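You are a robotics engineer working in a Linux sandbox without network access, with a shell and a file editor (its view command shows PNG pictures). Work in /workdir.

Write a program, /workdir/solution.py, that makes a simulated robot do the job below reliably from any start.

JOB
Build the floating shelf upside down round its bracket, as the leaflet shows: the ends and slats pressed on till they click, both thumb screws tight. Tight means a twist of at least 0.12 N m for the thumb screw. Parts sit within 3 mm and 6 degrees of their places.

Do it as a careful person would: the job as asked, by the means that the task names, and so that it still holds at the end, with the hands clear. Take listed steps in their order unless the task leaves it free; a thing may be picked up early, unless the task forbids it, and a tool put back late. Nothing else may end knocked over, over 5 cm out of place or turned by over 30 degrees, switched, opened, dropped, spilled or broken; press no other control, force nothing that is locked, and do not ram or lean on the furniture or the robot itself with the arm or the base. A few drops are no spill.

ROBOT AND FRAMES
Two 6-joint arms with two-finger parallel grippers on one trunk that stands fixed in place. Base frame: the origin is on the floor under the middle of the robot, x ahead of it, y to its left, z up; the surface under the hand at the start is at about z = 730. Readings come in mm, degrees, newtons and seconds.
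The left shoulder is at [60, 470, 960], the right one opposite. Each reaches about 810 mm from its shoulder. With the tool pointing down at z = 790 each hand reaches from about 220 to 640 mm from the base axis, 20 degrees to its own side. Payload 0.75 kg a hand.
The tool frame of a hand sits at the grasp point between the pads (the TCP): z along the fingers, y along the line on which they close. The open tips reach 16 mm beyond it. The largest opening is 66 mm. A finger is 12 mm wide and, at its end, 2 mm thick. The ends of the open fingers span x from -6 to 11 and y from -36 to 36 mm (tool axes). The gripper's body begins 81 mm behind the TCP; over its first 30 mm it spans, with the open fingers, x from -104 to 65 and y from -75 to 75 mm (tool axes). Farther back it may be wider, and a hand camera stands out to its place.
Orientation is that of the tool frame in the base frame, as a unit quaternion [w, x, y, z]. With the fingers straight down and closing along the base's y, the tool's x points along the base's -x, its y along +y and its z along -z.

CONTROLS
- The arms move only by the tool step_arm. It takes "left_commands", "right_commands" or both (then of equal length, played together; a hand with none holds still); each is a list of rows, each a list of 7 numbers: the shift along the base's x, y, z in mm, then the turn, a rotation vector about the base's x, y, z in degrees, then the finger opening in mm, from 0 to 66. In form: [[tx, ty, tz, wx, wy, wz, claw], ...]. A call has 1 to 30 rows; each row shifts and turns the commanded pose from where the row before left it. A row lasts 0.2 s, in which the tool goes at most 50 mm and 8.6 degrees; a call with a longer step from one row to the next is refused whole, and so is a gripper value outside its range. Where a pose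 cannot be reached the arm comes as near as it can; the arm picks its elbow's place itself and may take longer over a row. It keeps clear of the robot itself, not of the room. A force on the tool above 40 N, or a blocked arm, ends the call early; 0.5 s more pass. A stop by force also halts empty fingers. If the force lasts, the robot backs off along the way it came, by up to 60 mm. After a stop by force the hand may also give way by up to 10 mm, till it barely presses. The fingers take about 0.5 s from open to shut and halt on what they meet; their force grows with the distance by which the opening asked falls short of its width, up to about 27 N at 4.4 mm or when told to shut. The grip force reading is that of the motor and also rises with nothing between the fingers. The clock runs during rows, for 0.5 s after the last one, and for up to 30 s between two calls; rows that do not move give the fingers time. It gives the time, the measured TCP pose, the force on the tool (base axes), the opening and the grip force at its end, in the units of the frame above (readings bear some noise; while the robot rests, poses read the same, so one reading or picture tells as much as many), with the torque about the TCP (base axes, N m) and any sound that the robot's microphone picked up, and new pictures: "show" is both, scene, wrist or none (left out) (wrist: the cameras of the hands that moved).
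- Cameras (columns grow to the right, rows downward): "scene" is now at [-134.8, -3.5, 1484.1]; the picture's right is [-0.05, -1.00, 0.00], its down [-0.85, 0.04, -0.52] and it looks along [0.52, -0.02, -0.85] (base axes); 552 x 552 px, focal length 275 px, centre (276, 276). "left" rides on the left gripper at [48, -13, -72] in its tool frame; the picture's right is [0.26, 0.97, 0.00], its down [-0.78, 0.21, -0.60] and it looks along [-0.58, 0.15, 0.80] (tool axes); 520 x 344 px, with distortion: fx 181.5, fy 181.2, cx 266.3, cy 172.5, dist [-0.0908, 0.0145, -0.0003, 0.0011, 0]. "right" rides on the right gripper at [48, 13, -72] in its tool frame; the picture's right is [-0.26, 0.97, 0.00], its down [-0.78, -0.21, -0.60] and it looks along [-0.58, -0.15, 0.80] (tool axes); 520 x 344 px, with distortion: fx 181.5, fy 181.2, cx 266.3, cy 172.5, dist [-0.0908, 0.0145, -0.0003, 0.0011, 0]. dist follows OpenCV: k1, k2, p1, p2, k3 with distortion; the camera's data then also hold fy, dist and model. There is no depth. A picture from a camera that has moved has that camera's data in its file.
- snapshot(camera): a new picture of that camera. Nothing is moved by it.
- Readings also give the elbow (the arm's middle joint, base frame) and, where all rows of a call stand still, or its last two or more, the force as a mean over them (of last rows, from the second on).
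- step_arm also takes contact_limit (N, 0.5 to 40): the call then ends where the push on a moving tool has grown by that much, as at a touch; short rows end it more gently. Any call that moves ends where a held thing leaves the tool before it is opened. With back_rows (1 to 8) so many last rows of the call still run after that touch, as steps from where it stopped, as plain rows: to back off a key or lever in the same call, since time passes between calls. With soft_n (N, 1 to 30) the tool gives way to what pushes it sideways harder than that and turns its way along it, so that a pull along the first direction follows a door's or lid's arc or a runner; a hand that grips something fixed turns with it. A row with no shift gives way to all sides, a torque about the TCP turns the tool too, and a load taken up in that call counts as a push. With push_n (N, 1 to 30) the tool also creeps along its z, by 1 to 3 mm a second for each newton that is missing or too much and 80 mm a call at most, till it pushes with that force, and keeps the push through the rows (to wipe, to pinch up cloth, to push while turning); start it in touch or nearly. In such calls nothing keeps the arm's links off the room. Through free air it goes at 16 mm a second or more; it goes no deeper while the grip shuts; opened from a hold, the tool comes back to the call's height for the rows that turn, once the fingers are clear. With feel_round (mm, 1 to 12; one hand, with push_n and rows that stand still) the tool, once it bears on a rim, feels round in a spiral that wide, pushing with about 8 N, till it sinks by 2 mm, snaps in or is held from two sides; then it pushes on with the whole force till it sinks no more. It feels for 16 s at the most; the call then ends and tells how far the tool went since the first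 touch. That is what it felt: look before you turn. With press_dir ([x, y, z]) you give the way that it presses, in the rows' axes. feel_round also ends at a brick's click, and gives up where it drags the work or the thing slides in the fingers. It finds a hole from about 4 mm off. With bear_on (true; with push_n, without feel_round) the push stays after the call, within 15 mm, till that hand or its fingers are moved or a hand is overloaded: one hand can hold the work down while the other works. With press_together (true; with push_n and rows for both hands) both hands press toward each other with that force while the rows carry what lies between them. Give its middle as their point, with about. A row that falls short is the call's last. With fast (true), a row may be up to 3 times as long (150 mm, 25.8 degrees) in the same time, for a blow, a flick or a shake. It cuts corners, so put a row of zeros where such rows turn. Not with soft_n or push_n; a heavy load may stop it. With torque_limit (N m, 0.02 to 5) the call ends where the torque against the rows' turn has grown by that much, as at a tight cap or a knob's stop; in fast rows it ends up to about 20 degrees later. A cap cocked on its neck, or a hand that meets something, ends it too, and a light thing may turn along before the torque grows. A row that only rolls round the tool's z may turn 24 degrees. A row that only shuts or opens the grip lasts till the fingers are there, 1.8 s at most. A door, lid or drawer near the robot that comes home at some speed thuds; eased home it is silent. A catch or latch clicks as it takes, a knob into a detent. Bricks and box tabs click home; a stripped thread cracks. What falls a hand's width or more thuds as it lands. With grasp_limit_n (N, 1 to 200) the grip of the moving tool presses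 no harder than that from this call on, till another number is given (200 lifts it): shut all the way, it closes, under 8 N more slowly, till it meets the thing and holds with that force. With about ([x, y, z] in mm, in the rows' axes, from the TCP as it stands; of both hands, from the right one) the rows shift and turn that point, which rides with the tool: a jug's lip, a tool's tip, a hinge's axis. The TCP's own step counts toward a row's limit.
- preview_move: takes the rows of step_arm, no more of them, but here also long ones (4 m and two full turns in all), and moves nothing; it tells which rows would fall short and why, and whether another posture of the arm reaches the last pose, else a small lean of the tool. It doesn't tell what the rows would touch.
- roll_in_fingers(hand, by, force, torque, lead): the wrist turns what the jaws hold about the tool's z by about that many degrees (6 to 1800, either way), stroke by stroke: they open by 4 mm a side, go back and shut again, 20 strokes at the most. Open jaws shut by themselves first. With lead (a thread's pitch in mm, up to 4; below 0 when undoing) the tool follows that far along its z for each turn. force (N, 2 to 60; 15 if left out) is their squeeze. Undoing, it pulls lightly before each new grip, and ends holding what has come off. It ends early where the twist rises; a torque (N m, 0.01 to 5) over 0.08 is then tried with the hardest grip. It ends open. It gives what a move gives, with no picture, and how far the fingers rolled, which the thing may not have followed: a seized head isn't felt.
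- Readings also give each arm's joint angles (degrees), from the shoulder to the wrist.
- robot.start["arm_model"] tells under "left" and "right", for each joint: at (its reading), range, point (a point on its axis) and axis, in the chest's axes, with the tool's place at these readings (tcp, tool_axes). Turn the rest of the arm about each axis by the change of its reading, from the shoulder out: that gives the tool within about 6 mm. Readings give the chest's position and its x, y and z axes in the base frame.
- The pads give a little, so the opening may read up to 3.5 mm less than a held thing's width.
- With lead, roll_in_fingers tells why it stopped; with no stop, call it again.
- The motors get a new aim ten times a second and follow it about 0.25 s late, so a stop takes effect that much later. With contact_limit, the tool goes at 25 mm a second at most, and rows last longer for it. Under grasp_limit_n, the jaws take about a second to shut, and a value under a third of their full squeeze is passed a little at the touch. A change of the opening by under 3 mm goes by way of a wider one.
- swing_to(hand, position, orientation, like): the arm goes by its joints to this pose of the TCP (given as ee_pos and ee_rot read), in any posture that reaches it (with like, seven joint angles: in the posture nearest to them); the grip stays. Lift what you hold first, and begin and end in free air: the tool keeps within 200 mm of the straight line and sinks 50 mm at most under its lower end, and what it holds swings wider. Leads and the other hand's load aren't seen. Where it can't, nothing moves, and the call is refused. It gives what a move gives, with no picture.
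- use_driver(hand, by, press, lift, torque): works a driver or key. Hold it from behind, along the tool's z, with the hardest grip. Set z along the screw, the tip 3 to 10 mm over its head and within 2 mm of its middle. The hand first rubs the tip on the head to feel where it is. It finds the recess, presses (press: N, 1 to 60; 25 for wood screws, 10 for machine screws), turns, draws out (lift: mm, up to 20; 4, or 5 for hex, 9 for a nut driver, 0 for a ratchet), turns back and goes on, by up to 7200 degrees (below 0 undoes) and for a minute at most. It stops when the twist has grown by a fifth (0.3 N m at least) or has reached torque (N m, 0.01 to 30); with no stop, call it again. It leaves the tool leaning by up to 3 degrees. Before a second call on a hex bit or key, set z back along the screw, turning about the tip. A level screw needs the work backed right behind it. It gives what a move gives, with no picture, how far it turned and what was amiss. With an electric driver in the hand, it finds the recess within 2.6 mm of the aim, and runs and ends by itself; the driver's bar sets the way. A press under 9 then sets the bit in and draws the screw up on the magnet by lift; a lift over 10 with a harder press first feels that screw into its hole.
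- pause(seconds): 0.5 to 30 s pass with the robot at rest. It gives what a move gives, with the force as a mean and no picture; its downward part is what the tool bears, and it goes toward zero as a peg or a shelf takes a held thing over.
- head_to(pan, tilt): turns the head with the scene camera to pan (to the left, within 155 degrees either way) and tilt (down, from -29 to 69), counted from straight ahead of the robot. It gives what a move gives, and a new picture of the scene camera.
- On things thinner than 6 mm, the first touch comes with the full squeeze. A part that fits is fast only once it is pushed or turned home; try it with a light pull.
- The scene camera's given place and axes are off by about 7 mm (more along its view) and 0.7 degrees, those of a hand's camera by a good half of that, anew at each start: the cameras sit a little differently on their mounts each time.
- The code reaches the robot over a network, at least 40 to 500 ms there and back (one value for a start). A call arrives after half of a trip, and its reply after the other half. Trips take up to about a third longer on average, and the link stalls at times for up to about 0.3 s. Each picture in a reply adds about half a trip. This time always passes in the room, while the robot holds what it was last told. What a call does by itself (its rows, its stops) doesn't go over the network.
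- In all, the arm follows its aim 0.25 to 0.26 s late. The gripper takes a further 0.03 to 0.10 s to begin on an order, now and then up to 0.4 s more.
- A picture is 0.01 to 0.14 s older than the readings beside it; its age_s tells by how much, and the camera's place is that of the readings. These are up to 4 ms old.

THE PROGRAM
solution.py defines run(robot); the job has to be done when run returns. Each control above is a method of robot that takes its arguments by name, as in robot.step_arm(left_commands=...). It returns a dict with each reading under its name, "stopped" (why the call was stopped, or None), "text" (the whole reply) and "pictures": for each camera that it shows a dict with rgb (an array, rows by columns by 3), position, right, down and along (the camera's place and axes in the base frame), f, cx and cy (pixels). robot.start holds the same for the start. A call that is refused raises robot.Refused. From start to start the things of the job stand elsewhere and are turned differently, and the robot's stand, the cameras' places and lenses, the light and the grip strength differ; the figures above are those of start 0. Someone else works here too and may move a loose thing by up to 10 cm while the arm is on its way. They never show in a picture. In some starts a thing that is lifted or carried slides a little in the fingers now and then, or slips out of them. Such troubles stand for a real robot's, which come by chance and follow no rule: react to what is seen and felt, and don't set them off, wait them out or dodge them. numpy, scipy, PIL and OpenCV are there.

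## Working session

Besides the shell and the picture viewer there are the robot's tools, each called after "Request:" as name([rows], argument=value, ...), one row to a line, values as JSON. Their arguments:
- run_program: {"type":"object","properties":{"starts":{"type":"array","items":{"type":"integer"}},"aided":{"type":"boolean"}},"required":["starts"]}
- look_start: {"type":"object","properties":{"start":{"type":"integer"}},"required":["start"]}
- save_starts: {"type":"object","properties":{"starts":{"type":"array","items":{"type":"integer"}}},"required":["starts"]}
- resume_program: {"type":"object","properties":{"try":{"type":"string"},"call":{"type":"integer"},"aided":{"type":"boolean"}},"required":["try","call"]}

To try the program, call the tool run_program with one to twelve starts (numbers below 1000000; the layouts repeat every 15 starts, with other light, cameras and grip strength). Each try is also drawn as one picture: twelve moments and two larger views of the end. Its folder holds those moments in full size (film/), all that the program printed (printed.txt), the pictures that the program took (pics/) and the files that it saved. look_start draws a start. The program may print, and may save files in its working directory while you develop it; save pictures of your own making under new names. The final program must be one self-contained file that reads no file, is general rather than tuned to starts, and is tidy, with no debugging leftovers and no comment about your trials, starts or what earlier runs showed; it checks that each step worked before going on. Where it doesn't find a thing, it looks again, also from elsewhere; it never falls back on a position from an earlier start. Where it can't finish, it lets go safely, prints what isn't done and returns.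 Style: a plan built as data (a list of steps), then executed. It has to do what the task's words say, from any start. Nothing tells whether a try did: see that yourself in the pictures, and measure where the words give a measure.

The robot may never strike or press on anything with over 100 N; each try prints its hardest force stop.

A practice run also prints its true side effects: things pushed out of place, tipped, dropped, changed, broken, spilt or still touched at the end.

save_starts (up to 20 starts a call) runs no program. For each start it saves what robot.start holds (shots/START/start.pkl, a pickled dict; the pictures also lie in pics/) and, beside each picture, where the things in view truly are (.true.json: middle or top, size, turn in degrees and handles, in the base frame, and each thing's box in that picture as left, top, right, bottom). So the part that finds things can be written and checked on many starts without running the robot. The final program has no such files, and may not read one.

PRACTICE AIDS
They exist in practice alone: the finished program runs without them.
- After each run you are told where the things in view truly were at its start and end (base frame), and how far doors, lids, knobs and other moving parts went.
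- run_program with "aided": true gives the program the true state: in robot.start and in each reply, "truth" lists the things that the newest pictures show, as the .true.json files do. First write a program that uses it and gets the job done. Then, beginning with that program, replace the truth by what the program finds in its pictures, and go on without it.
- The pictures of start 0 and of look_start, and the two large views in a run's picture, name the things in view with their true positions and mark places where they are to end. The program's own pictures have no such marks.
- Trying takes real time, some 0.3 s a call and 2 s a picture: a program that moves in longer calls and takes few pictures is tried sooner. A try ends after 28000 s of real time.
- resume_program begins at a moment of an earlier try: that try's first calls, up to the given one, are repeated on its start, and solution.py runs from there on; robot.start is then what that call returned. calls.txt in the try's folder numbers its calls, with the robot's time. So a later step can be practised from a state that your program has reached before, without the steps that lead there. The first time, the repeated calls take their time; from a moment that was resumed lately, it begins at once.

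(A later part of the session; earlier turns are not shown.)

```bash
cd /workdir; cat src/i1_finding.py
```

```text
# ---------------------------------------------------------------- finding things anywhere on the bench

BINS, NEAREST_X, OTHER_KIT_Y = 12, 212.0, -462.0
SCREW_LEANS = [UPRIGHT, HEADLONG] + [turn(Z, way) @ turn(Y, lean) for lean in (20, 42, 66, 94, 120)
                                     for way in range(0, 360, 45)]
SURVEYED = (-250, 260, -440, 470, 0, 0)
DIRECTIONS = np.float32(IN_THE_AIR[:300, :3, 2])
KNOB = np.array([0, 0, 25.5])
SHADES = {RIB: (0.85, 9), SPAR: (0.85, 9), END: (0, 0.65), SLAT: (0, 0.8), DRILLED: (0, 0.8)}


def resting(shape, face, level=0.0):
    """The pose of a shape that rests on a face, with its middle over the origin."""
    points = carry(face, shape.corners)
    low, high = points.min(0), points.max(0)
    return shift(*-(low + high)[:2] / 2, level - low[2]) @ face


def upright_enough(shape, places):
    """The flat and wide parts are not taken to lie on their backs."""
    return tilt(places) < (181 if shape in (RIB, SPAR, END) else 105)


def evenly(owners, count):
    """Picks some of the points on a shape's edges, a long edge counting for little more than a short one."""
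    worth = np.cumsum(1 / (1 + np.bincount(owners)[owners] * EDGE_STEP / (2 * EDGE_WORTH)))
    return np.searchsorted(worth, (np.arange(count) + 0.5) * worth[-1] / count)


@functools.cache
def probes(shape):
    """Points on a shape's edges, the steps along those edges, and which are seen from each direction."""
    chosen = evenly(shape.owners, 80)
    seen = [~shape.hides(3000 * way, shape.points[chosen]) for way in DIRECTIONS]
    return np.float32(shape.points[chosen]), np.float32(shape.steps[chosen]), np.array(seen)


def top_marks(shape, place, count=56):
    """Points on a shape's upper level edges, and the headings of those edges."""
    points, steps = carry(place, shape.points), shape.steps @ place[:3, :3].T
    eye = carry(inverse(place), place[:3, 3] + (1, 2, 5000))
    keep = (abs(steps[:, 2]) < 0.3) & ~shape.hides(eye, carry(inverse(place), points + Z), 0.5)
    chosen = np.flatnonzero(keep)[evenly(shape.owners[keep], count)]
    return points[chosen], np.degrees(np.arctan2(steps[chosen, 1], steps[chosen, 0]))


def stray_edges(view):
    """Which pixels are free of the fingers, and the edges in them that no known body accounts for."""
    free = np.ones(view.rgb.shape[:2], np.uint8)
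    for finger in view.fingers:
        for hull in FINGER.hulls:
            outline_pixels = cv2.convexHull(view.pixels(carry(finger.pose, hull)).clip(-2000, 2000).astype(np.int32))
            cv2.fillConvexPoly(free, outline_pixels, 0)
    free = cv2.erode(free, np.ones((7, 7), np.uint8))
    along_x, along_y, scale = view.slopes
    slopes = np.stack([along_x, along_y], -1) * scale[..., None, None]
    edges = cv2.Canny(*np.int16(1000 * np.moveaxis(slopes, -1, 0)), 12, 24, L2gradient=True) * free
    for marks in gather([view], None, 1, 3):
        for pixel in marks.pixels.round().astype(int):
            cv2.circle(edges, tuple(pixel), 2, 0, -1)
    rows, columns = np.nonzero(edges)
    slopes, pixels = slopes[rows, columns], np.c_[columns, rows]
    normals = unit(slopes[np.arange(len(slopes)), norm(slopes).argmax(1)])
    contrast = (slopes ** 2).sum((1, 2))
    return free, view.rays(pixels), view.rays(pixels + normals[:, ::-1] * (-1, 1)), contrast / (contrast + 0.045 ** 2)


def edge_cells(here, near, strength, size):
    """A grid that holds, for each heading, the edges that run from some places toward places near them."""
    cells, found = here.round().astype(int), np.zeros((*size, BINS), np.float32)
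    inside = ((cells >= 0) & (cells < size)).all(1)
    headings = np.arctan2(*(near - here).T[::-1])[inside] / np.pi * BINS
    for rounded in (np.floor, np.ceil):
        np.maximum.at(found, (*cells[inside].T, rounded(headings).astype(int) % BINS), strength[inside])
    return cv2.dilate(found, np.ones((3, 3), np.uint8))


def against_clutter(cells):
    """By how many percent the edges of a grid stand out from those round them, with the heading first."""
    percent = 100 * cv2.GaussianBlur(cells, (0, 0), 0.7) - 70 * cv2.blur(cells, (15, 15))
    return np.ascontiguousarray(np.moveaxis(percent.round(), 2, 0), np.int8)


class Traces:
    """The stray edges of a view, on a picture without distortion."""

    SIZE, LENS = np.array([700, 460]), np.array([[180, 0, 350], [0, 180, 230], [0, 0, 1.0]])

    def __init__(self, view, rays, beside, strength):
        self.eye, self.lens = view.pose[:3, 3], self.LENS @ view.pose[:3, :3].T
        here, near = ((r @ self.lens.T)[:, :2] / (r @ self.lens[2])[:, None] for r in (rays, beside))
        self.field = against_clutter(edge_cells(here, near, strength, self.SIZE))
        self.field[:, [0, -1]] = self.field[:, :, [0, -1]] = 0
        canvas = np.zeros(self.SIZE[::-1], np.uint8)
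        canvas[tuple(here[strength > 0.15].round().clip(0, self.SIZE - 1).astype(int).T[::-1])] = 1
        ends = cv2.HoughLinesP(canvas, 1, np.radians(0.5), 15, minLineLength=20, maxLineGap=5)
        ends = np.zeros((0, 2, 2)) if ends is None else ends.reshape(-1, 2, 2)
        self.segments = np.dstack([ends, np.ones((len(ends), 2))]) @ np.linalg.inv(self.lens).T

    def score(self, points, steps):
        """How strongly an edge runs along each step, at each point."""
        (x, y, z), (dx, dy, dz) = (np.moveaxis(np.float32(a) @ np.float32(self.lens.T), -1, 0)
                                   for a in (points - np.float32(self.eye), steps))
        x, y = x / np.maximum(z, 1), y / np.maximum(z, 1)
        ways = (np.arctan2(dy - y * dz, dx - x * dz) * (BINS / np.pi) + (BINS + 0.5)).astype(np.int32) % BINS
        x, y = ((a + 0.5).clip(0, size - 1).astype(np.int32) for a, size in zip((x, y), self.SIZE))
        return self.field[ways, x, y] * np.float32(0.01)


class Chart:
    """What some views show, laid out on level planes over an area (x0, x1, y0, y1)."""

    def __init__(self, views, area, step):
        self.views, self.step, self.layers = views, step, {}
        self.grid = np.stack(np.meshgrid(np.arange(*area[:2], step), np.arange(*area[2:], step), indexing="ij"), -1)
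        self.edges = [stray_edges(view) for view in views]

    def lay_out(self, view, image, z):
        points = carry(inverse(view.pose), np.dstack([self.grid, np.full(self.grid.shape[:2], z)]))
        pixels = np.where(points[..., 2:] > 0.3 * norm(points)[..., None], view.project(points), -9)
        return cv2.remap(image.astype(np.float32), pixels.astype(np.float32), None, cv2.INTER_LINEAR)

    def worth(self, z):
        """How much each view counts at each place: nothing behind the fingers, and little far away."""
        result = [self.lay_out(view, free, z) / (1 + (norm(self.grid - view.pose[:2, 3]) / (view.pose[2, 3] - z)) ** 4)
                  for view, (free, *_) in zip(self.views, self.edges)]
        return result / (sum(result) + 0.3 * np.max(result, 0) + 0.05)

    def weights(self):
        return self.worth(BOARD_Z + 20)

    def layer(self, z):
        """For each heading, how well the views agree that an edge runs at this height."""
        z = 3 * round(z / 3)
        if z not in self.layers:
            total = np.zeros((*self.grid.shape[:2], BINS), np.float32)
            for view, weight, (_, rays, beside, strength) in zip(self.views, self.weights, self.edges):
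                eye = view.pose[:3, 3]
                here, near = [eye[:2] + r[:, :2] * (z - eye[2]) / np.minimum(r[:, 2:], -0.01) for r in (rays, beside)]
                here, near = (here - self.grid[0, 0]) / self.step, (near - self.grid[0, 0]) / self.step
                total += edge_cells(here, near, strength, total.shape[:2]) * weight[..., None]
            self.layers[z] = against_clutter(total)
        return self.layers[z]

    def peaks(self, scores, count):
        tops = (scores == cv2.dilate(scores, np.ones((7, 7), np.uint8))) & (scores > 0)
        return [tuple(cell) for cell in np.argwhere(tops)[np.argsort(-scores[tops])[:count]]]

    def matches(self, shape, place, angles, allowed, count):
        """The best scores and poses for a shape that is turned about the vertical and shifted."""
        points, headings = top_marks(shape, place)
        layers, size = [self.layer(z) for z in points[:, 2]], np.array(allowed.shape)
        best, turned = np.zeros(size, np.int16), np.zeros(size)
        first, last = np.argwhere(allowed).min(0), np.argwhere(allowed).max(0) + 1
        for angle in angles:
            total = np.zeros(size, np.int16)
            offsets = (carry(turn(Z, angle), points)[:, :2] / self.step).round().astype(int)
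            lows, highs = np.maximum(-offsets, first), np.minimum(size - offsets, last)
            ways = ((headings + angle) / 180 * BINS).round().astype(int) % BINS
            for layer, way, (i, j), (a, b), (c, d) in zip(layers, ways, offsets.tolist(), lows.tolist(), highs.tolist()):
                if c > a and d > b:
                    total[a:c, b:d] += layer[way, a + i:c + i, b + j:d + j]
            turned[total > best] = angle
            np.maximum(best, total, out=best)
        best = np.float32(best * allowed / (100 * len(points)))
        return [(best[cell], shift(*self.grid[cell]) @ turn(Z, turned[cell]) @ place) for cell in self.peaks(best, count)]

    def traces(self):
        return [Traces(view, *edges[1:]) for view, edges in zip(self.views, self.edges)]

    def traces_near(self, point):
        return sorted(self.traces, key=lambda traces: norm(traces.eye - point))[:4]

    def lines(self):
        """The ends of the straight stray edges on which the views agree best, at any slope."""
        heights, shares, found = np.arange(TABLE_Z + 3, TABLE_Z + 110, 3), np.linspace(0, 1, 12)[:, None], []
        for own in self.traces:
            for rays in own.segments[(own.segments[..., 2] < -0.2 * norm(own.segments)).all(1)]:
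                first, last = (own.eye + ray * ((heights - own.eye[2]) / ray[2])[:, None] for ray in rays)
                spans, middle = (last - first[:, None]).reshape(-1, 1, 3), (first[8] + last[8]) / 2
                if (middle[:2] > self.grid[0, 0]).all() and (middle[:2] < self.grid[-1, -1]).all():
                    points = np.repeat(first, len(last), 0)[:, None] + spans * shares
                    scores = sum(other.score(points, spans).mean(1) for other in self.traces_near(middle) if other is not own)
                    scores *= abs(unit(spans[:, 0])[:, 2]) < 0.8
                    best = scores.argmax()
                    found.append((scores[best] * min(norm(spans[best, 0]), 90) ** 0.5, points[best, [0, -1]]))
        lines = []
        for _, ends in sorted(found, key=lambda line: -line[0]):
            if len(lines) < 80 and all(norm(np.cross(ends - a, unit(b - a))).max() > 4 for a, b in lines):
                lines.append(ends)
        return lines

    def rate(self, shape, places):
        """How well the stray edges bear out a shape in each of a stack of poses."""
        (points, steps, seen), axes = probes(shape), np.float32(places).transpose(0, 2, 1)
        points, steps, scores = points @ axes[:, :3, :3] + axes[:, None, 3, :3], steps @ axes[:, :3, :3], []
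        for traces in self.traces_near(points[0].mean(0)):
            ways = np.einsum("nij,nj->ni", axes[:, :3, :3], np.float32(traces.eye) - axes[:, 3, :3])
            shown = seen[(ways @ DIRECTIONS.T).argmax(1)]
            scores.append((traces.score(points, steps) * shown).sum(1) / (shown.sum(1) + 4))
        return (np.mean(scores, 0) - 0.3 * np.std(scores, 0)) * (points[..., 2].min(1) > TABLE_Z - 4)

    def tumbled(self, shape, lines, count):
        """The best scores and poses, at any tilt, for a shape that has a long edge along one of some lines."""
        random, found, axis = np.random.default_rng(0), [], np.eye(3)[np.argmax(shape.high - shape.low)]
        spots = shape.points[(norm(shape.edges[:, 1] - shape.edges[:, 0])[shape.owners] > 30) & (abs(shape.steps @ axis) > 1)]
        jolts = np.r_[np.where(axis, 4, 1.2), np.where(axis, 3, 200 / np.ptp(shape.corners @ axis))]
        for first, last in lines:
            senses = Rotation.concatenate([Rotation.align_vectors(way, axis)[0] for way in (last - first, first - last)])
            turns = senses[np.arange(10000) % 2] * Rotation.from_rotvec(np.outer(random.uniform(0, 2 * np.pi, 10000), axis))
            places = poses(turns, (first + last) / 2 - turns.apply(random.choice(spots, len(turns))))
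            for size in (1.5, 1.5, 1, 1, 0.5):
                places = places[np.argsort(-self.rate(shape, places) * upright_enough(shape, places))[:30]]
                steps = random.normal(size=(900, 6)) * jolts * size
                places = np.r_[places, np.repeat(places, 30, 0) @ poses(Rotation.from_rotvec(steps[:, 3:], True), steps[:, :3])]
            found.append((self.rate(shape, places[:1])[0], places[0]))
        return sorted(found, key=lambda match: -match[0])[:count]

    def brass(self, count):
        """The best scores and places for a brass knob."""
        heights, found = np.arange(TABLE_Z + 6, TABLE_Z + 80, 6), []
        red, green, blue = np.moveaxis(np.log([cv2.GaussianBlur(view.rgb.astype(np.float32), (0, 0), 1) + 8
                                               for view in self.views]), 3, 0)
        for z in heights:
            total = 0
            for view, tint, weight in zip(self.views, 1.8 * green - blue - 0.8 * red, self.worth(z)):
                tint = cv2.GaussianBlur(self.lay_out(view, tint, z), (0, 0), 4 / self.step)
                spots = cv2.morphologyEx(tint, cv2.MORPH_TOPHAT, np.ones((int(34 / self.step) | 1,) * 2, np.uint8))
                round_it = np.zeros((int(44 / self.step) | 1,) * 2, np.uint8)
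                cv2.circle(round_it, (len(round_it) // 2,) * 2, len(round_it) // 2, 1)
                total = total + weight * np.minimum(spots, tint - cv2.dilate(tint, round_it)).clip(0, 0.3)
            found.append(total)
        best, level = np.max(found, 0).astype(np.float32), np.argmax(found, 0)
        best[level == len(heights) - 1] = 0
        return [(best[cell], np.r_[self.grid[cell], heights[level[cell]]]) for cell in self.peaks(best, count)]


def floor_under(bench, spots):
    """The height of the table, the board or the panel under each of some spots."""
    result = np.full(spots.shape[:-1], TABLE_Z)
    for body, top in ((bench.board, 0), (bench.panel, 10)):
        local = carry(inverse(body.pose), np.concatenate([spots, result[..., None]], -1))
        result[(abs(local[..., :2]) < body.shape.high[:2]).all(-1) & body.found] = BOARD_Z + top
    return result


def overlap(part, others):
    """The share of a part's outline that lies well inside other things. A screw may stand in a hole."""
    points = carry(part.pose, part.shape.points[part.shape.points[:, 2] > (20 if part.shape is SCREW else -1)])
    inside = [other.shape.clearance(carry(inverse(other.pose), points)) < -2.5 for other in others]
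    near = [other.shape not in (BOARD, PANEL, BRACKET) and norm(other.middle - part.middle) < 12 for other in others]
    return max(np.any([points[:, 2] < TABLE_Z - 4, *inside], 0).mean(), any(near))


def nearest_views(views, part, count=5):
    points = carry(part.pose, part.shape.points[::9]) * (1, 1, 0) + (part.middle[2] + 22) * Z
    seeing = [view for view in views if view.sees(points, border=12).mean() > 0.3]
    return sorted(seeing, key=lambda view: norm(view.pose[:3, 3] - part.middle))[:count]


def try_out(views, part, spread):
    """Fits a part that the views do not yet hold, and tells how well they bear it out."""
    views = [copy.copy(view) for view in views]
    for view in views:
        view.bodies = [*view.bodies, part]
    Fit(views, [part], {part.link: part.level_spread(*spread)}).seek(rounds=4, tries=400).refine()
    share, count = agreement(views, part)
    return share * count / (count + 8)


def wrong_shade(views, part):
    """By how much a part's upper side, against the whole picture, is too light or too dark for its kind."""
    top = max((carry(part.pose, hull) for hull in part.shape.hulls), key=lambda hull: np.ptp(hull, axis=0).max())
    points, ratios = (top + 2 * top.mean(0)) / 3, []
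    for view in views:
        columns, rows = view.pixels(points).round().clip(0, view.size - 1).astype(int).T
        ratios.append(np.median(view.rgb[rows, columns].mean(1)) / np.percentile(view.rgb.mean(2), 70))
    return abs(np.median(ratios) - np.clip(np.median(ratios), *SHADES.get(part.shape, (0, 9))))


def assembly(bench):
    """The shape of the panel with all that is seated on it."""
    placed = [(PANEL, np.eye(4))] + [(part.shape, part.link.value) for part in bench.kit if part.seat is not None]
    return Shape(lines=[edge for shape, place in placed for edge in carry(place, shape.edges)],
                 hulls=[carry(place, hull) for shape, place in placed for hull in shape.hulls])


def resting_guesses(bench, chart, kind):
    """Fitted poses in which a missing part may rest on a face, as parts, each with its score."""
    shape = assembly(bench) if kind is bench.panel else kind.shape
    count, floor, matches = len(bench.missing(kind.name)), floor_under(bench, chart.grid), []
    for face, level in RESTS[kind.shape]:
        allowed = (abs(floor - level) < (13 if level > BOARD_Z + 10 else 1)) & (chart.grid[..., 0] > NEAREST_X)
        if allowed.any():
            whole_turn = face is FLAT or kind.shape in (BRACKET, PANEL)
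            angles = range(0, 360 if whole_turn else 180, 2 if np.ptp(shape.corners) > 200 else 4)
            matches += chart.matches(shape, resting(shape, face, level), angles, allowed, count + 2)
    matches.sort(key=lambda match: -match[0])
    for match, place in matches[:2 * count + 2] + [(0.3, part.pose) for part in bench.missing(kind.name) if part.seen_before]:
        part = Part(kind.name, shape, place)
        if views := nearest_views(chart.views, part):
            at_rest, place, height = try_out(views, part, (2, 2)), part.pose, part.middle[2]
            free = try_out(views, part, (1, 1, 2.5, 3))
            if kind is bench.panel or free < at_rest + 0.1 or part.middle[2] < height + 4:
                part.put(place)
            score = (at_rest + free) / 2 + match - 0.4 - wrong_shade(views, part)
            NOTE('rest', kind.name, match, at_rest, free, score, part.middle, tilt(part.pose))
            yield score, part


def tumbled_guesses(bench, chart, kind):
    """Fitted poses at any tilt for a missing part, also with its outline the other way up."""
    shape, middle = kind.shape, (kind.shape.low + kind.shape.high) / 2
    lines = [ends for ends in chart.lines if (abs(carry(inverse(bench.board.pose), ends.mean(0)) + 25 * X) < (210, 430, 99)).all()]
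    for _, place in chart.tumbled(shape, lines[:20], len(bench.missing(kind.name)) + 2):
        for face in (UPRIGHT, HEADLONG):
            part = Part(kind.name, shape, place @ shift(*middle) @ face @ shift(*-middle))
            if upright_enough(shape, part.pose) and (views := nearest_views(chart.views, part)):
                try_out(views, part, (3, 1.5, 3, 2))
                score = try_out(views, part, (1, 1, 1, 1)) + 0.5 * chart.rate(shape, part.pose[None])[0] - 0.22
                NOTE('tumb', kind.name, _, score, part.middle, tilt(part.pose))
                yield score - wrong_shade(views, part) - 0.04 * (tilt(part.pose) > 120), part


def guesses(bench, chart, kind):
    """Where a missing part may be. One that was lost, or sought in vain before, may have tumbled."""
    found = list(resting_guesses(bench, chart, kind))
    if kind is not bench.panel and (kind.seen_before or bench.searches):
        found += tumbled_guesses(bench, chart, kind)
    return [(score + 0.1 * (kind.shape is DRILLED), part) for score, part in found]


def enough(bench):
    """The score at which a part counts as found. It is lower after searches in vain."""
    return max(0.5 - 0.04 * bench.searches, 0.38)


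def chart_of(bench, views, area):
    """A chart of what the views show besides the things that are known."""
    for view in views:
        view.bodies = [body for body in bench.bodies if not isinstance(body.on, Arm)] + view.fingers
    return Chart(views, area, 2.5)


def find_parts(bench, views, area):
    """Takes up the missing parts that the views show well, and gives names and places that are in doubt."""
    doubts = []
    for shapes in ((PANEL,), (BRACKET, DRILLED, SLAT, SPAR), (END, RIB)):
        kinds = {part.name: part for part in bench.missing() if part.shape in shapes}
        chart = chart_of(bench, views, area.clip(*surveyed_area(bench).reshape(2, 2).T.repeat(2, 1))) if kinds else None
        found = [guess for kind in kinds.values() for guess in guesses(bench, chart, kind)]
        for score, guess in sorted(found, key=lambda guess: -guess[0]):
            if bench.missing(guess.name) and overlap(guess, bench.bodies) < 0.1:
                if score > enough(bench) - 0.17 * (guess.name == "panel"):
                    bench.missing(guess.name)[0].put(guess.pose)
                    say('found', guess.name, score, guess.middle, tilt(guess.pose))
                elif score > 0.25:
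                    doubts.append((guess.name, guess.middle))
    if bench.missing("thumb screw"):
        doubts += [("thumb screw", knob) for knob in knobs(bench, chart_of(bench, views, area))[:6]]
    return doubts


def knobs(bench, chart):
    """The places of brass things that are neither a known screw nor a bush, the likeliest first."""
    known = [carry(part.pose, KNOB) for part in bench.parts if part.shape is SCREW]
    known += [carry(part.pose, (x, 0, 6)) for part in bench.parts if part.shape is DRILLED and not part.fast for x in ARMS]
    return [knob for tint, knob in chart.brass(12) if carry(inverse(bench.board.pose), knob)[1] > OTHER_KIT_Y
            and tint > 0.05 and all(norm((knob - place)[:2]) > 16 for place in known)]


def leaning_screws(bench, views, knob):
    """Fitted poses for a screw with its knob at a place, as parts, each with its score."""
    trials = [Part("thumb screw", SCREW, shift(*knob) @ lean @ shift(*-KNOB)) for lean in SCREW_LEANS]
    trials = [trial for trial in trials if carry(trial.pose, SCREW.corners)[:, 2].min() > TABLE_Z - 8]
    trials.sort(key=lambda trial: overlap(trial, bench.bodies) - try_out(views, trial, (2, 8, 2.5, 8)))
    return [(try_out(views, trial, (1, 4, 1.5, 4)) - overlap(trial, bench.bodies), trial) for trial in trials[:4]]


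def find_screw(bench, views, point):
    """Takes up a screw that some close views show near a point. A bush is of brass too, but no screw."""
    for knob in knobs(bench, chart_of(bench, views, around(point, 60)))[:1]:
        hole = next((hole for hole in holes(bench) if norm(standing_in(hole)[:2, 3] - knob[:2]) < 10), None)
        found = [] if hole and hole.base is bench.panel else leaning_screws(bench, views, knob)
        if hole:
            trial = Part("thumb screw", SCREW)
            trial.put(standing_in(hole), hole.base)
            found.append((try_out(views, trial, (1.5, 0, 2.5 if hole.base is bench.panel else 1)) + 0.06, trial))
        say('screw', knob, [(round(score, 2), int(tilt(trial.pose)), trial.on and trial.on.name) for score, trial in found])
        score, trial = max(found, key=lambda guess: guess[0], default=(0, None))
        if score > enough(bench):
            bench.missing("thumb screw")[0].put(trial.pose, trial.on)


def surveyed_area(bench):
    points = carry(bench.board.pose, corners(SURVEYED))
    return np.c_[points.min(0), points.max(0)][:2].ravel()


def around(point, reach):
    return np.add.outer(point[:2], (-reach, reach)).ravel()
```

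```bash
cd /workdir; for d in runs/04[0-3]_*; do [ -f $d/dev.txt ] && { echo "== $d"; grep -E "FINAL (plain|drilled)|TROUBLE.*slat|\] press " $d/dev.txt | cut -c1-150 | awk '/\] press /{n++; next} {if(n)print "   presses",n; n=0; print} END{if(n)print "   presses",n}'; }; done 2>&1 | head -170
```

```text
== runs/040_start18
[646 c422] FINAL plain slat [0.1 -0.66 1.55 0.03 -0.13 0.13] high 1.93 (np.float64(0.6891336857351322), 159)
   presses 6
[751 c486] FINAL drilled slat [-0.06 -0.26 1.15 -0. 0.17 -0.34] high 1.67 (np.float64(0.834717497829187), 175)
   presses 3
== runs/040_start19
[883 c578] FINAL plain slat [-0.24 0.71 0.38 -0.02 0.52 -0.04] high 1.93 (np.float64(0.7069950193771618), 163)
   presses 3
[928 c605] TROUBLE press the drilled slat on the right arm was stopped: stopped in row 9 (right hand): the held thing left the tool; the commanded pos
[997 c652] FINAL drilled slat [0.14 -0.29 1.38 -0.01 -0.15 -0.29] high 1.84 (np.float64(0.8563816586752614), 177)
   presses 2
== runs/040_start20
== runs/040_start22
[956 c590] FINAL plain slat [0.09 0.72 1.94 0.05 0.03 0.21] high 2.04 (np.float64(0.6755236384001563), 163)
   presses 6
[1048 c649] FINAL drilled slat [0.5 0.02 1.76 -0.02 -0.34 -0.22] high 2.77 (np.float64(0.8374348587424087), 162)
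   presses 3
== runs/040_start23
[956 c606] FINAL plain slat [0.21 0.13 2.55 -0. 0.03 -0.11] high 2.65 (np.float64(0.6328598744786554), 139)
   presses 1
[1027 c655] FINAL drilled slat [0.16 0.27 0.95 0.01 -0.03 -0.1] high 1.03 (np.float64(0.7829452561329863), 150)
   presses 1
== runs/040_start29
== runs/041_start32
[1056 c548] FINAL plain slat [0.22 0.08 0.36 0.02 0.1 0.1] high 0.65 (np.float64(0.6794026827556373), 159)
   presses 2
[1150 c598] FINAL drilled slat [-0.23 -0.19 1.34 -0. 0.16 -0.2] high 1.80 (np.float64(0.901439176499227), 181)
   presses 3
== runs/041_start35
[799 c487] FINAL plain slat [0.39 0.33 0.6 0.03 -0.33 0.42] high 1.59 (np.float64(0.7071706273269803), 158)
   presses 4
[877 c536] FINAL drilled slat [0.32 -0.33 1. 0.02 -0.03 -0.15] high 1.09 (np.float64(0.8654528761407594), 180)
   presses 2
== runs/041_start36
[980 c506] TROUBLE press the plain slat on the right arm was stopped: stopped in row 15 (right hand): the held thing left the tool; the commanded pose
[1047 c545] TROUBLE find the parts not found: plain slat 
[1121 c584] TROUBLE find the parts not found: plain slat 
[1192 c622] TROUBLE find the parts not found: plain slat 
[1264 c661] TROUBLE find the parts not found: plain slat 
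[1333 c700] TROUBLE find the parts not found: plain slat 
[1402 c738] TROUBLE find the parts not found: plain slat 
== runs/041_start37
[1118 c621] FINAL plain slat [-0.07 0.21 0.84 -0.02 -0.26 0.] high 1.62 (np.float64(0.7735743818734405), 169)
   presses 2
[1191 c663] FINAL drilled slat [-0.27 -0.38 1.24 0.01 0.15 -0.18] high 1.68 (np.float64(0.8367153373375658), 168)
   presses 2
== runs/041_start38
[1509 c710] FINAL plain slat [0.17 0.04 1.58 -0.02 -0.02 -0.12] high 1.64 (np.float64(0.6957875971896545), 140)
   presses 1
[1609 c757] FINAL drilled slat [0.3 -0.21 1.27 0.01 -0.14 -0.32] high 1.70 (np.float64(0.8016159040837557), 135)
   presses 2
== runs/041_start39
[628 c407] FINAL plain slat [-0.15 -0.22 1.85 -0.03 -0.06 0.18] high 2.04 (np.float64(0.7541565570782153), 153)
   presses 2
[674 c431] TROUBLE press the drilled slat on the right arm was stopped: stopped in row 30 (right hand): the held thing left the tool; the commanded po
[733 c470] TROUBLE find the parts not found: drilled slat 
[793 c508] TROUBLE find the parts not found: drilled slat 
[873 c554] TROUBLE find the parts not found: drilled slat 
[936 c593] TROUBLE find the parts not found: drilled slat 
[996 c631] TROUBLE find the parts not found: drilled slat 
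[1055 c669] TROUBLE find the parts not found: drilled slat 
== runs/041_start40
[828 c468] FINAL plain slat [-0.05 -0.79 1.54 0.01 -0.14 0.28] high 1.97 (np.float64(0.695054816043996), 158)
   presses 3
[907 c515] FINAL drilled slat [0.36 0.01 1.19 -0.01 0.24 -0.11] high 1.91 (np.float64(0.8871537711419702), 181)
   presses 1
== runs/041_start41
[875 c483] FINAL plain slat [0.13 -0.26 2.05 0.05 -0.51 0.39] high 3.58 (np.float64(0.702027219105445), 157)
   presses 2
[932 c518] TROUBLE press the drilled slat on the right arm was stopped: stopped in row 5 (right hand): the held thing left the tool; the commanded pos
[1005 c560] TROUBLE find the parts not found: drilled slat 
[1074 c599] TROUBLE find the parts not found: drilled slat 
[1144 c638] TROUBLE find the parts not found: drilled slat 
[1212 c660] TROUBLE press the drilled slat on the right arm was stopped: stopped in row 6 (right hand): the force on the tool passed its limit at 46 N
[1256 c680] TROUBLE press the drilled slat on the right arm was stopped: stopped in row 6 (right hand): the force on the tool passed its limit at 46 N
[1300 c700] TROUBLE press the drilled slat on the right arm was stopped: stopped in row 7 (right hand): the force on the tool passed its limit at 44 N
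[1344 c719] TROUBLE press the drilled slat on the right arm was stopped: stopped in row 6 (right hand): the force on the tool passed its limit at 47 N
[1387 c738] TROUBLE press the drilled slat on the right arm was stopped: stopped in row 6 (right hand): the force on the tool passed its limit at 47 N
== runs/041_start42
[739 c439] FINAL plain slat [0.04 -0.59 3.2 0.05 0.39 0.37] high 4.39 (np.float64(0.7389066609468133), 169)
   presses 2
[815 c487] FINAL drilled slat [-0.45 -0.37 1.61 0. 0.16 -0.14] high 2.09 (np.float64(0.8747791714759837), 179)
   presses 2
== runs/041_start43
[1886 c1135] FINAL plain slat [0.23 0.33 0.01 -0. -0.34 -0.17] high 1.00 (np.float64(0.7265848650616823), 166)
   presses 2
[1951 c1177] FINAL drilled slat [-0.18 0.13 1.65 0.01 0.27 -0.04] high 2.45 (np.float64(0.8454399826548274), 178)
   presses 3
== runs/041_start44
[812 c531] FINAL plain slat [-0.03 0.66 2.33 0.03 -0.49 0.33] high 3.79 (np.float64(0.855516564770428), 167)
   presses 4
[887 c579] FINAL drilled slat [-0.47 -0.3 1.42 -0.01 -0.01 -0.05] high 1.45 (np.float64(0.8849907347325494), 167)
   presses 2
== runs/041_start46
[911 c495] TROUBLE slide the panel within reach of both hands there is no other place for the drilled slat 
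[946 c499] TROUBLE slide the panel within reach of both hands there is no other place for the drilled slat 
[981 c503] TROUBLE slide the panel within reach of both hands there is no other place for the drilled slat 
[1004 c507] TROUBLE slide the panel within reach of both hands there is no other place for the drilled slat 
[1027 c511] TROUBLE slide the panel within reach of both hands there is no other place for the drilled slat 
[1046 c515] TROUBLE slide the panel within reach of both hands there is no other place for the drilled slat 
== runs/042_start37
[1136 c638] FINAL plain slat [0.2 -0.61 3.58 0. 0.62 0.2] high 5.41 (np.float64(0.8281460435711767), 167)
   presses 3
[1186 c663] TROUBLE set the drilled slat on its dowels the right arm was stopped: stopped in row 9 (right hand): the held thing left the tool; the com
[1245 c693] TROUBLE set the drilled slat on its dowels the right arm was stopped: stopped in row 17 (right hand): the held thing left the tool; the co
[1325 c740] FINAL drilled slat [0.49 0.51 2. 0. -0.21 -0.19] high 2.62 (np.float64(0.849826636256056), 180)
   presses 2
== runs/042_start46
[1129 c627] FINAL plain slat [0.08 0. 3.32 -0. 0.44 0.27] high 4.63 (np.float64(0.479624090427386), 169)
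[1129 c627] TROUBLE set the plain slat on its dowels the plain slat is not seen in its place 
[1225 c673] FINAL plain slat [-0.27 -0.25 0.08 0. 0.31 0.2] high 1.01 (np.float64(0.8724700368577551), 167)
   presses 2
[1318 c717] FINAL drilled slat [-0.16 0.15 1.59 -0. -0.56 -0.27] high 3.26 (np.float64(0.7027946997638688), 161)
   presses 8
[1373 c745] TROUBLE press the drilled slat till it clicks the drilled slat did not click 
[1456 c788] FINAL drilled slat [-0.2 -0.01 0.97 0.01 -0.01 -0.25] high 1.01 (np.float64(0.8784573457264193), 164)
   presses 4
== runs/043_start19
== runs/043_start37
[1662 c845] FINAL plain slat [-0.08 -0.07 -1.25 0. 0.02 0.21] high -1.19 (np.float64(0.27775154614778863), 165)
[1662 c845] TROUBLE set the plain slat on its dowels the plain slat is not seen in its place 
[1752 c886] TROUBLE find the parts not found: plain slat 
[1848 c913] TROUBLE set the plain slat on its dowels the plain slat has shifted in the fingers 
[1941 c968] FINAL plain slat [-0.3 -0.16 3.27 -0. 0.74 0.29] high 5.46 (np.float64(0.3640547781596544), 120)
[1941 c968] TROUBLE set the plain slat on its dowels the plain slat is not seen in its place 
[2143 c1056] FINAL plain slat [-0.18 0.29 3.4 0.01 -0.55 0.15] high 5.04 (np.float64(0.7649025803327485), 166)
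   presses 3
[2244 c1104] FINAL drilled slat [-0.16 -0.16 0.89 0.02 0.08 -0.27] high 1.15 (np.float64(0.8310106650680811), 170)
   presses 3
== runs/043_start38
== runs/043_start41
[1084 c508] FINAL plain slat [-0.09 0.26 0.89 0.01 -0.5 0.02] high 2.38 (np.float64(0.7071691845107659), 158)
   presses 3
[1184 c553] FINAL drilled slat [-0.17 0.29 1.06 -0.01 -0. 0.07] high 1.07 (np.float64(0.7549656655306055), 152)
   presses 1
== runs/043_start43
[915 c482] FINAL plain slat [-0.15 -0.39 3.38 -0. 0.88 0.16] high 6.00 (np.float64(0.6680536863164237), 165)
   presses 4
[973 c510] TROUBLE set the drilled slat on its dowels the right arm was stopped: stopped in row 9 (right hand): the held thing left the tool; the comm
[1052 c543] TROUBLE set the drilled slat on its dowels the fingers missed the drilled slat 
[1146 c592] FINAL drilled slat [-0.38 0.2 2.03 0.02 0.67 -0.26] high 4.02 (np.float64(0.6619108289417304), 162)
   presses 8
[1204 c622] TROUBLE press the drilled slat till it clicks the drilled slat did not click 
[1300 c667] FINAL drilled slat [-0.21 0.12 2.18 -0.01 0.12 -0.15] high 2.55 (np.float64(0.3000855192038444), 150)
[1300 c667] TROUBLE set the drilled slat on its dowels the drilled slat is not seen in its place 
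[1393 c713] FINAL drilled slat [0.82 -0.02 1.34 -0.05 -0.26 -0.43] high 2.12 (np.float64(0.6512674729861951), 183)
   presses 8
[1453 c742] TROUBLE press the drilled slat till it clicks the drilled slat did not click 
[1488 c752] TROUBLE set the drilled slat on its dowels the drilled slat is not where it was 
[1581 c802] FINAL drilled slat [0.58 -0.16 3.41 0.07 -0.98 0.26] high 6.35 (np.float64(0.561706343630245), 124)
   presses 8
[1642 c832] TROUBLE press the drilled slat till it clicks the drilled slat did not click 
[1729 c876] FINAL drilled slat [-0.59 0.25 -0.28 0.04 -0.12 -0.16] high 0.09 (np.float64(0.5875624111818885), 146)
   presses 8
[1787 c906] TROUBLE press the drilled slat till it clicks the drilled slat did not click 
[1855 c934] TROUBLE set the drilled slat on its dowels the fingers missed the drilled slat 
[1909 c960] TROUBLE set the drilled slat on its dowels the fingers missed the drilled slat 
[1953 c979] TROUBLE set the drilled slat on its dowels the right arm was stopped: stopped in row 2 (right hand): the held thing left the tool; the com
[1996 c1004] TROUBLE set the drilled slat on its dowels the fingers missed the drilled slat 
[2016 c1016] TROUBLE set the drilled slat on its dowels the drilled slat is not where it was 
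[2130 c1068] FINAL drilled slat [0.28 -0.06 0.36 -0.03 -0.03 -0.48] high 0.45 (np.float64(0.4635920730284863), 149)
[2130 c1068] TROUBLE set the drilled slat on its dowels the drilled slat is not seen in its place 
== runs/043_start45
== runs/043_start46
[1161 c504] FINAL plain slat [-0.22 -0.02 0.23 0.01 0.09 -0.11] high 0.50 (np.float64(0.6878001122832192), 166)
   presses 6
[1313 c565] FINAL drilled slat [-0.08 1.22 4.75 -0.09 0.06 0.18] high 4.97 (np.float64(0.721388304579244), 140)
   presses 8
[1382 c593] TROUBLE press the drilled slat till it clicks the drilled slat did not click 
[1459 c630] FINAL drilled slat [0. -0.22 0.99 0.02 0.13 -0.19] high 1.39 (np.float64(0.9166556064763979), 149)
```

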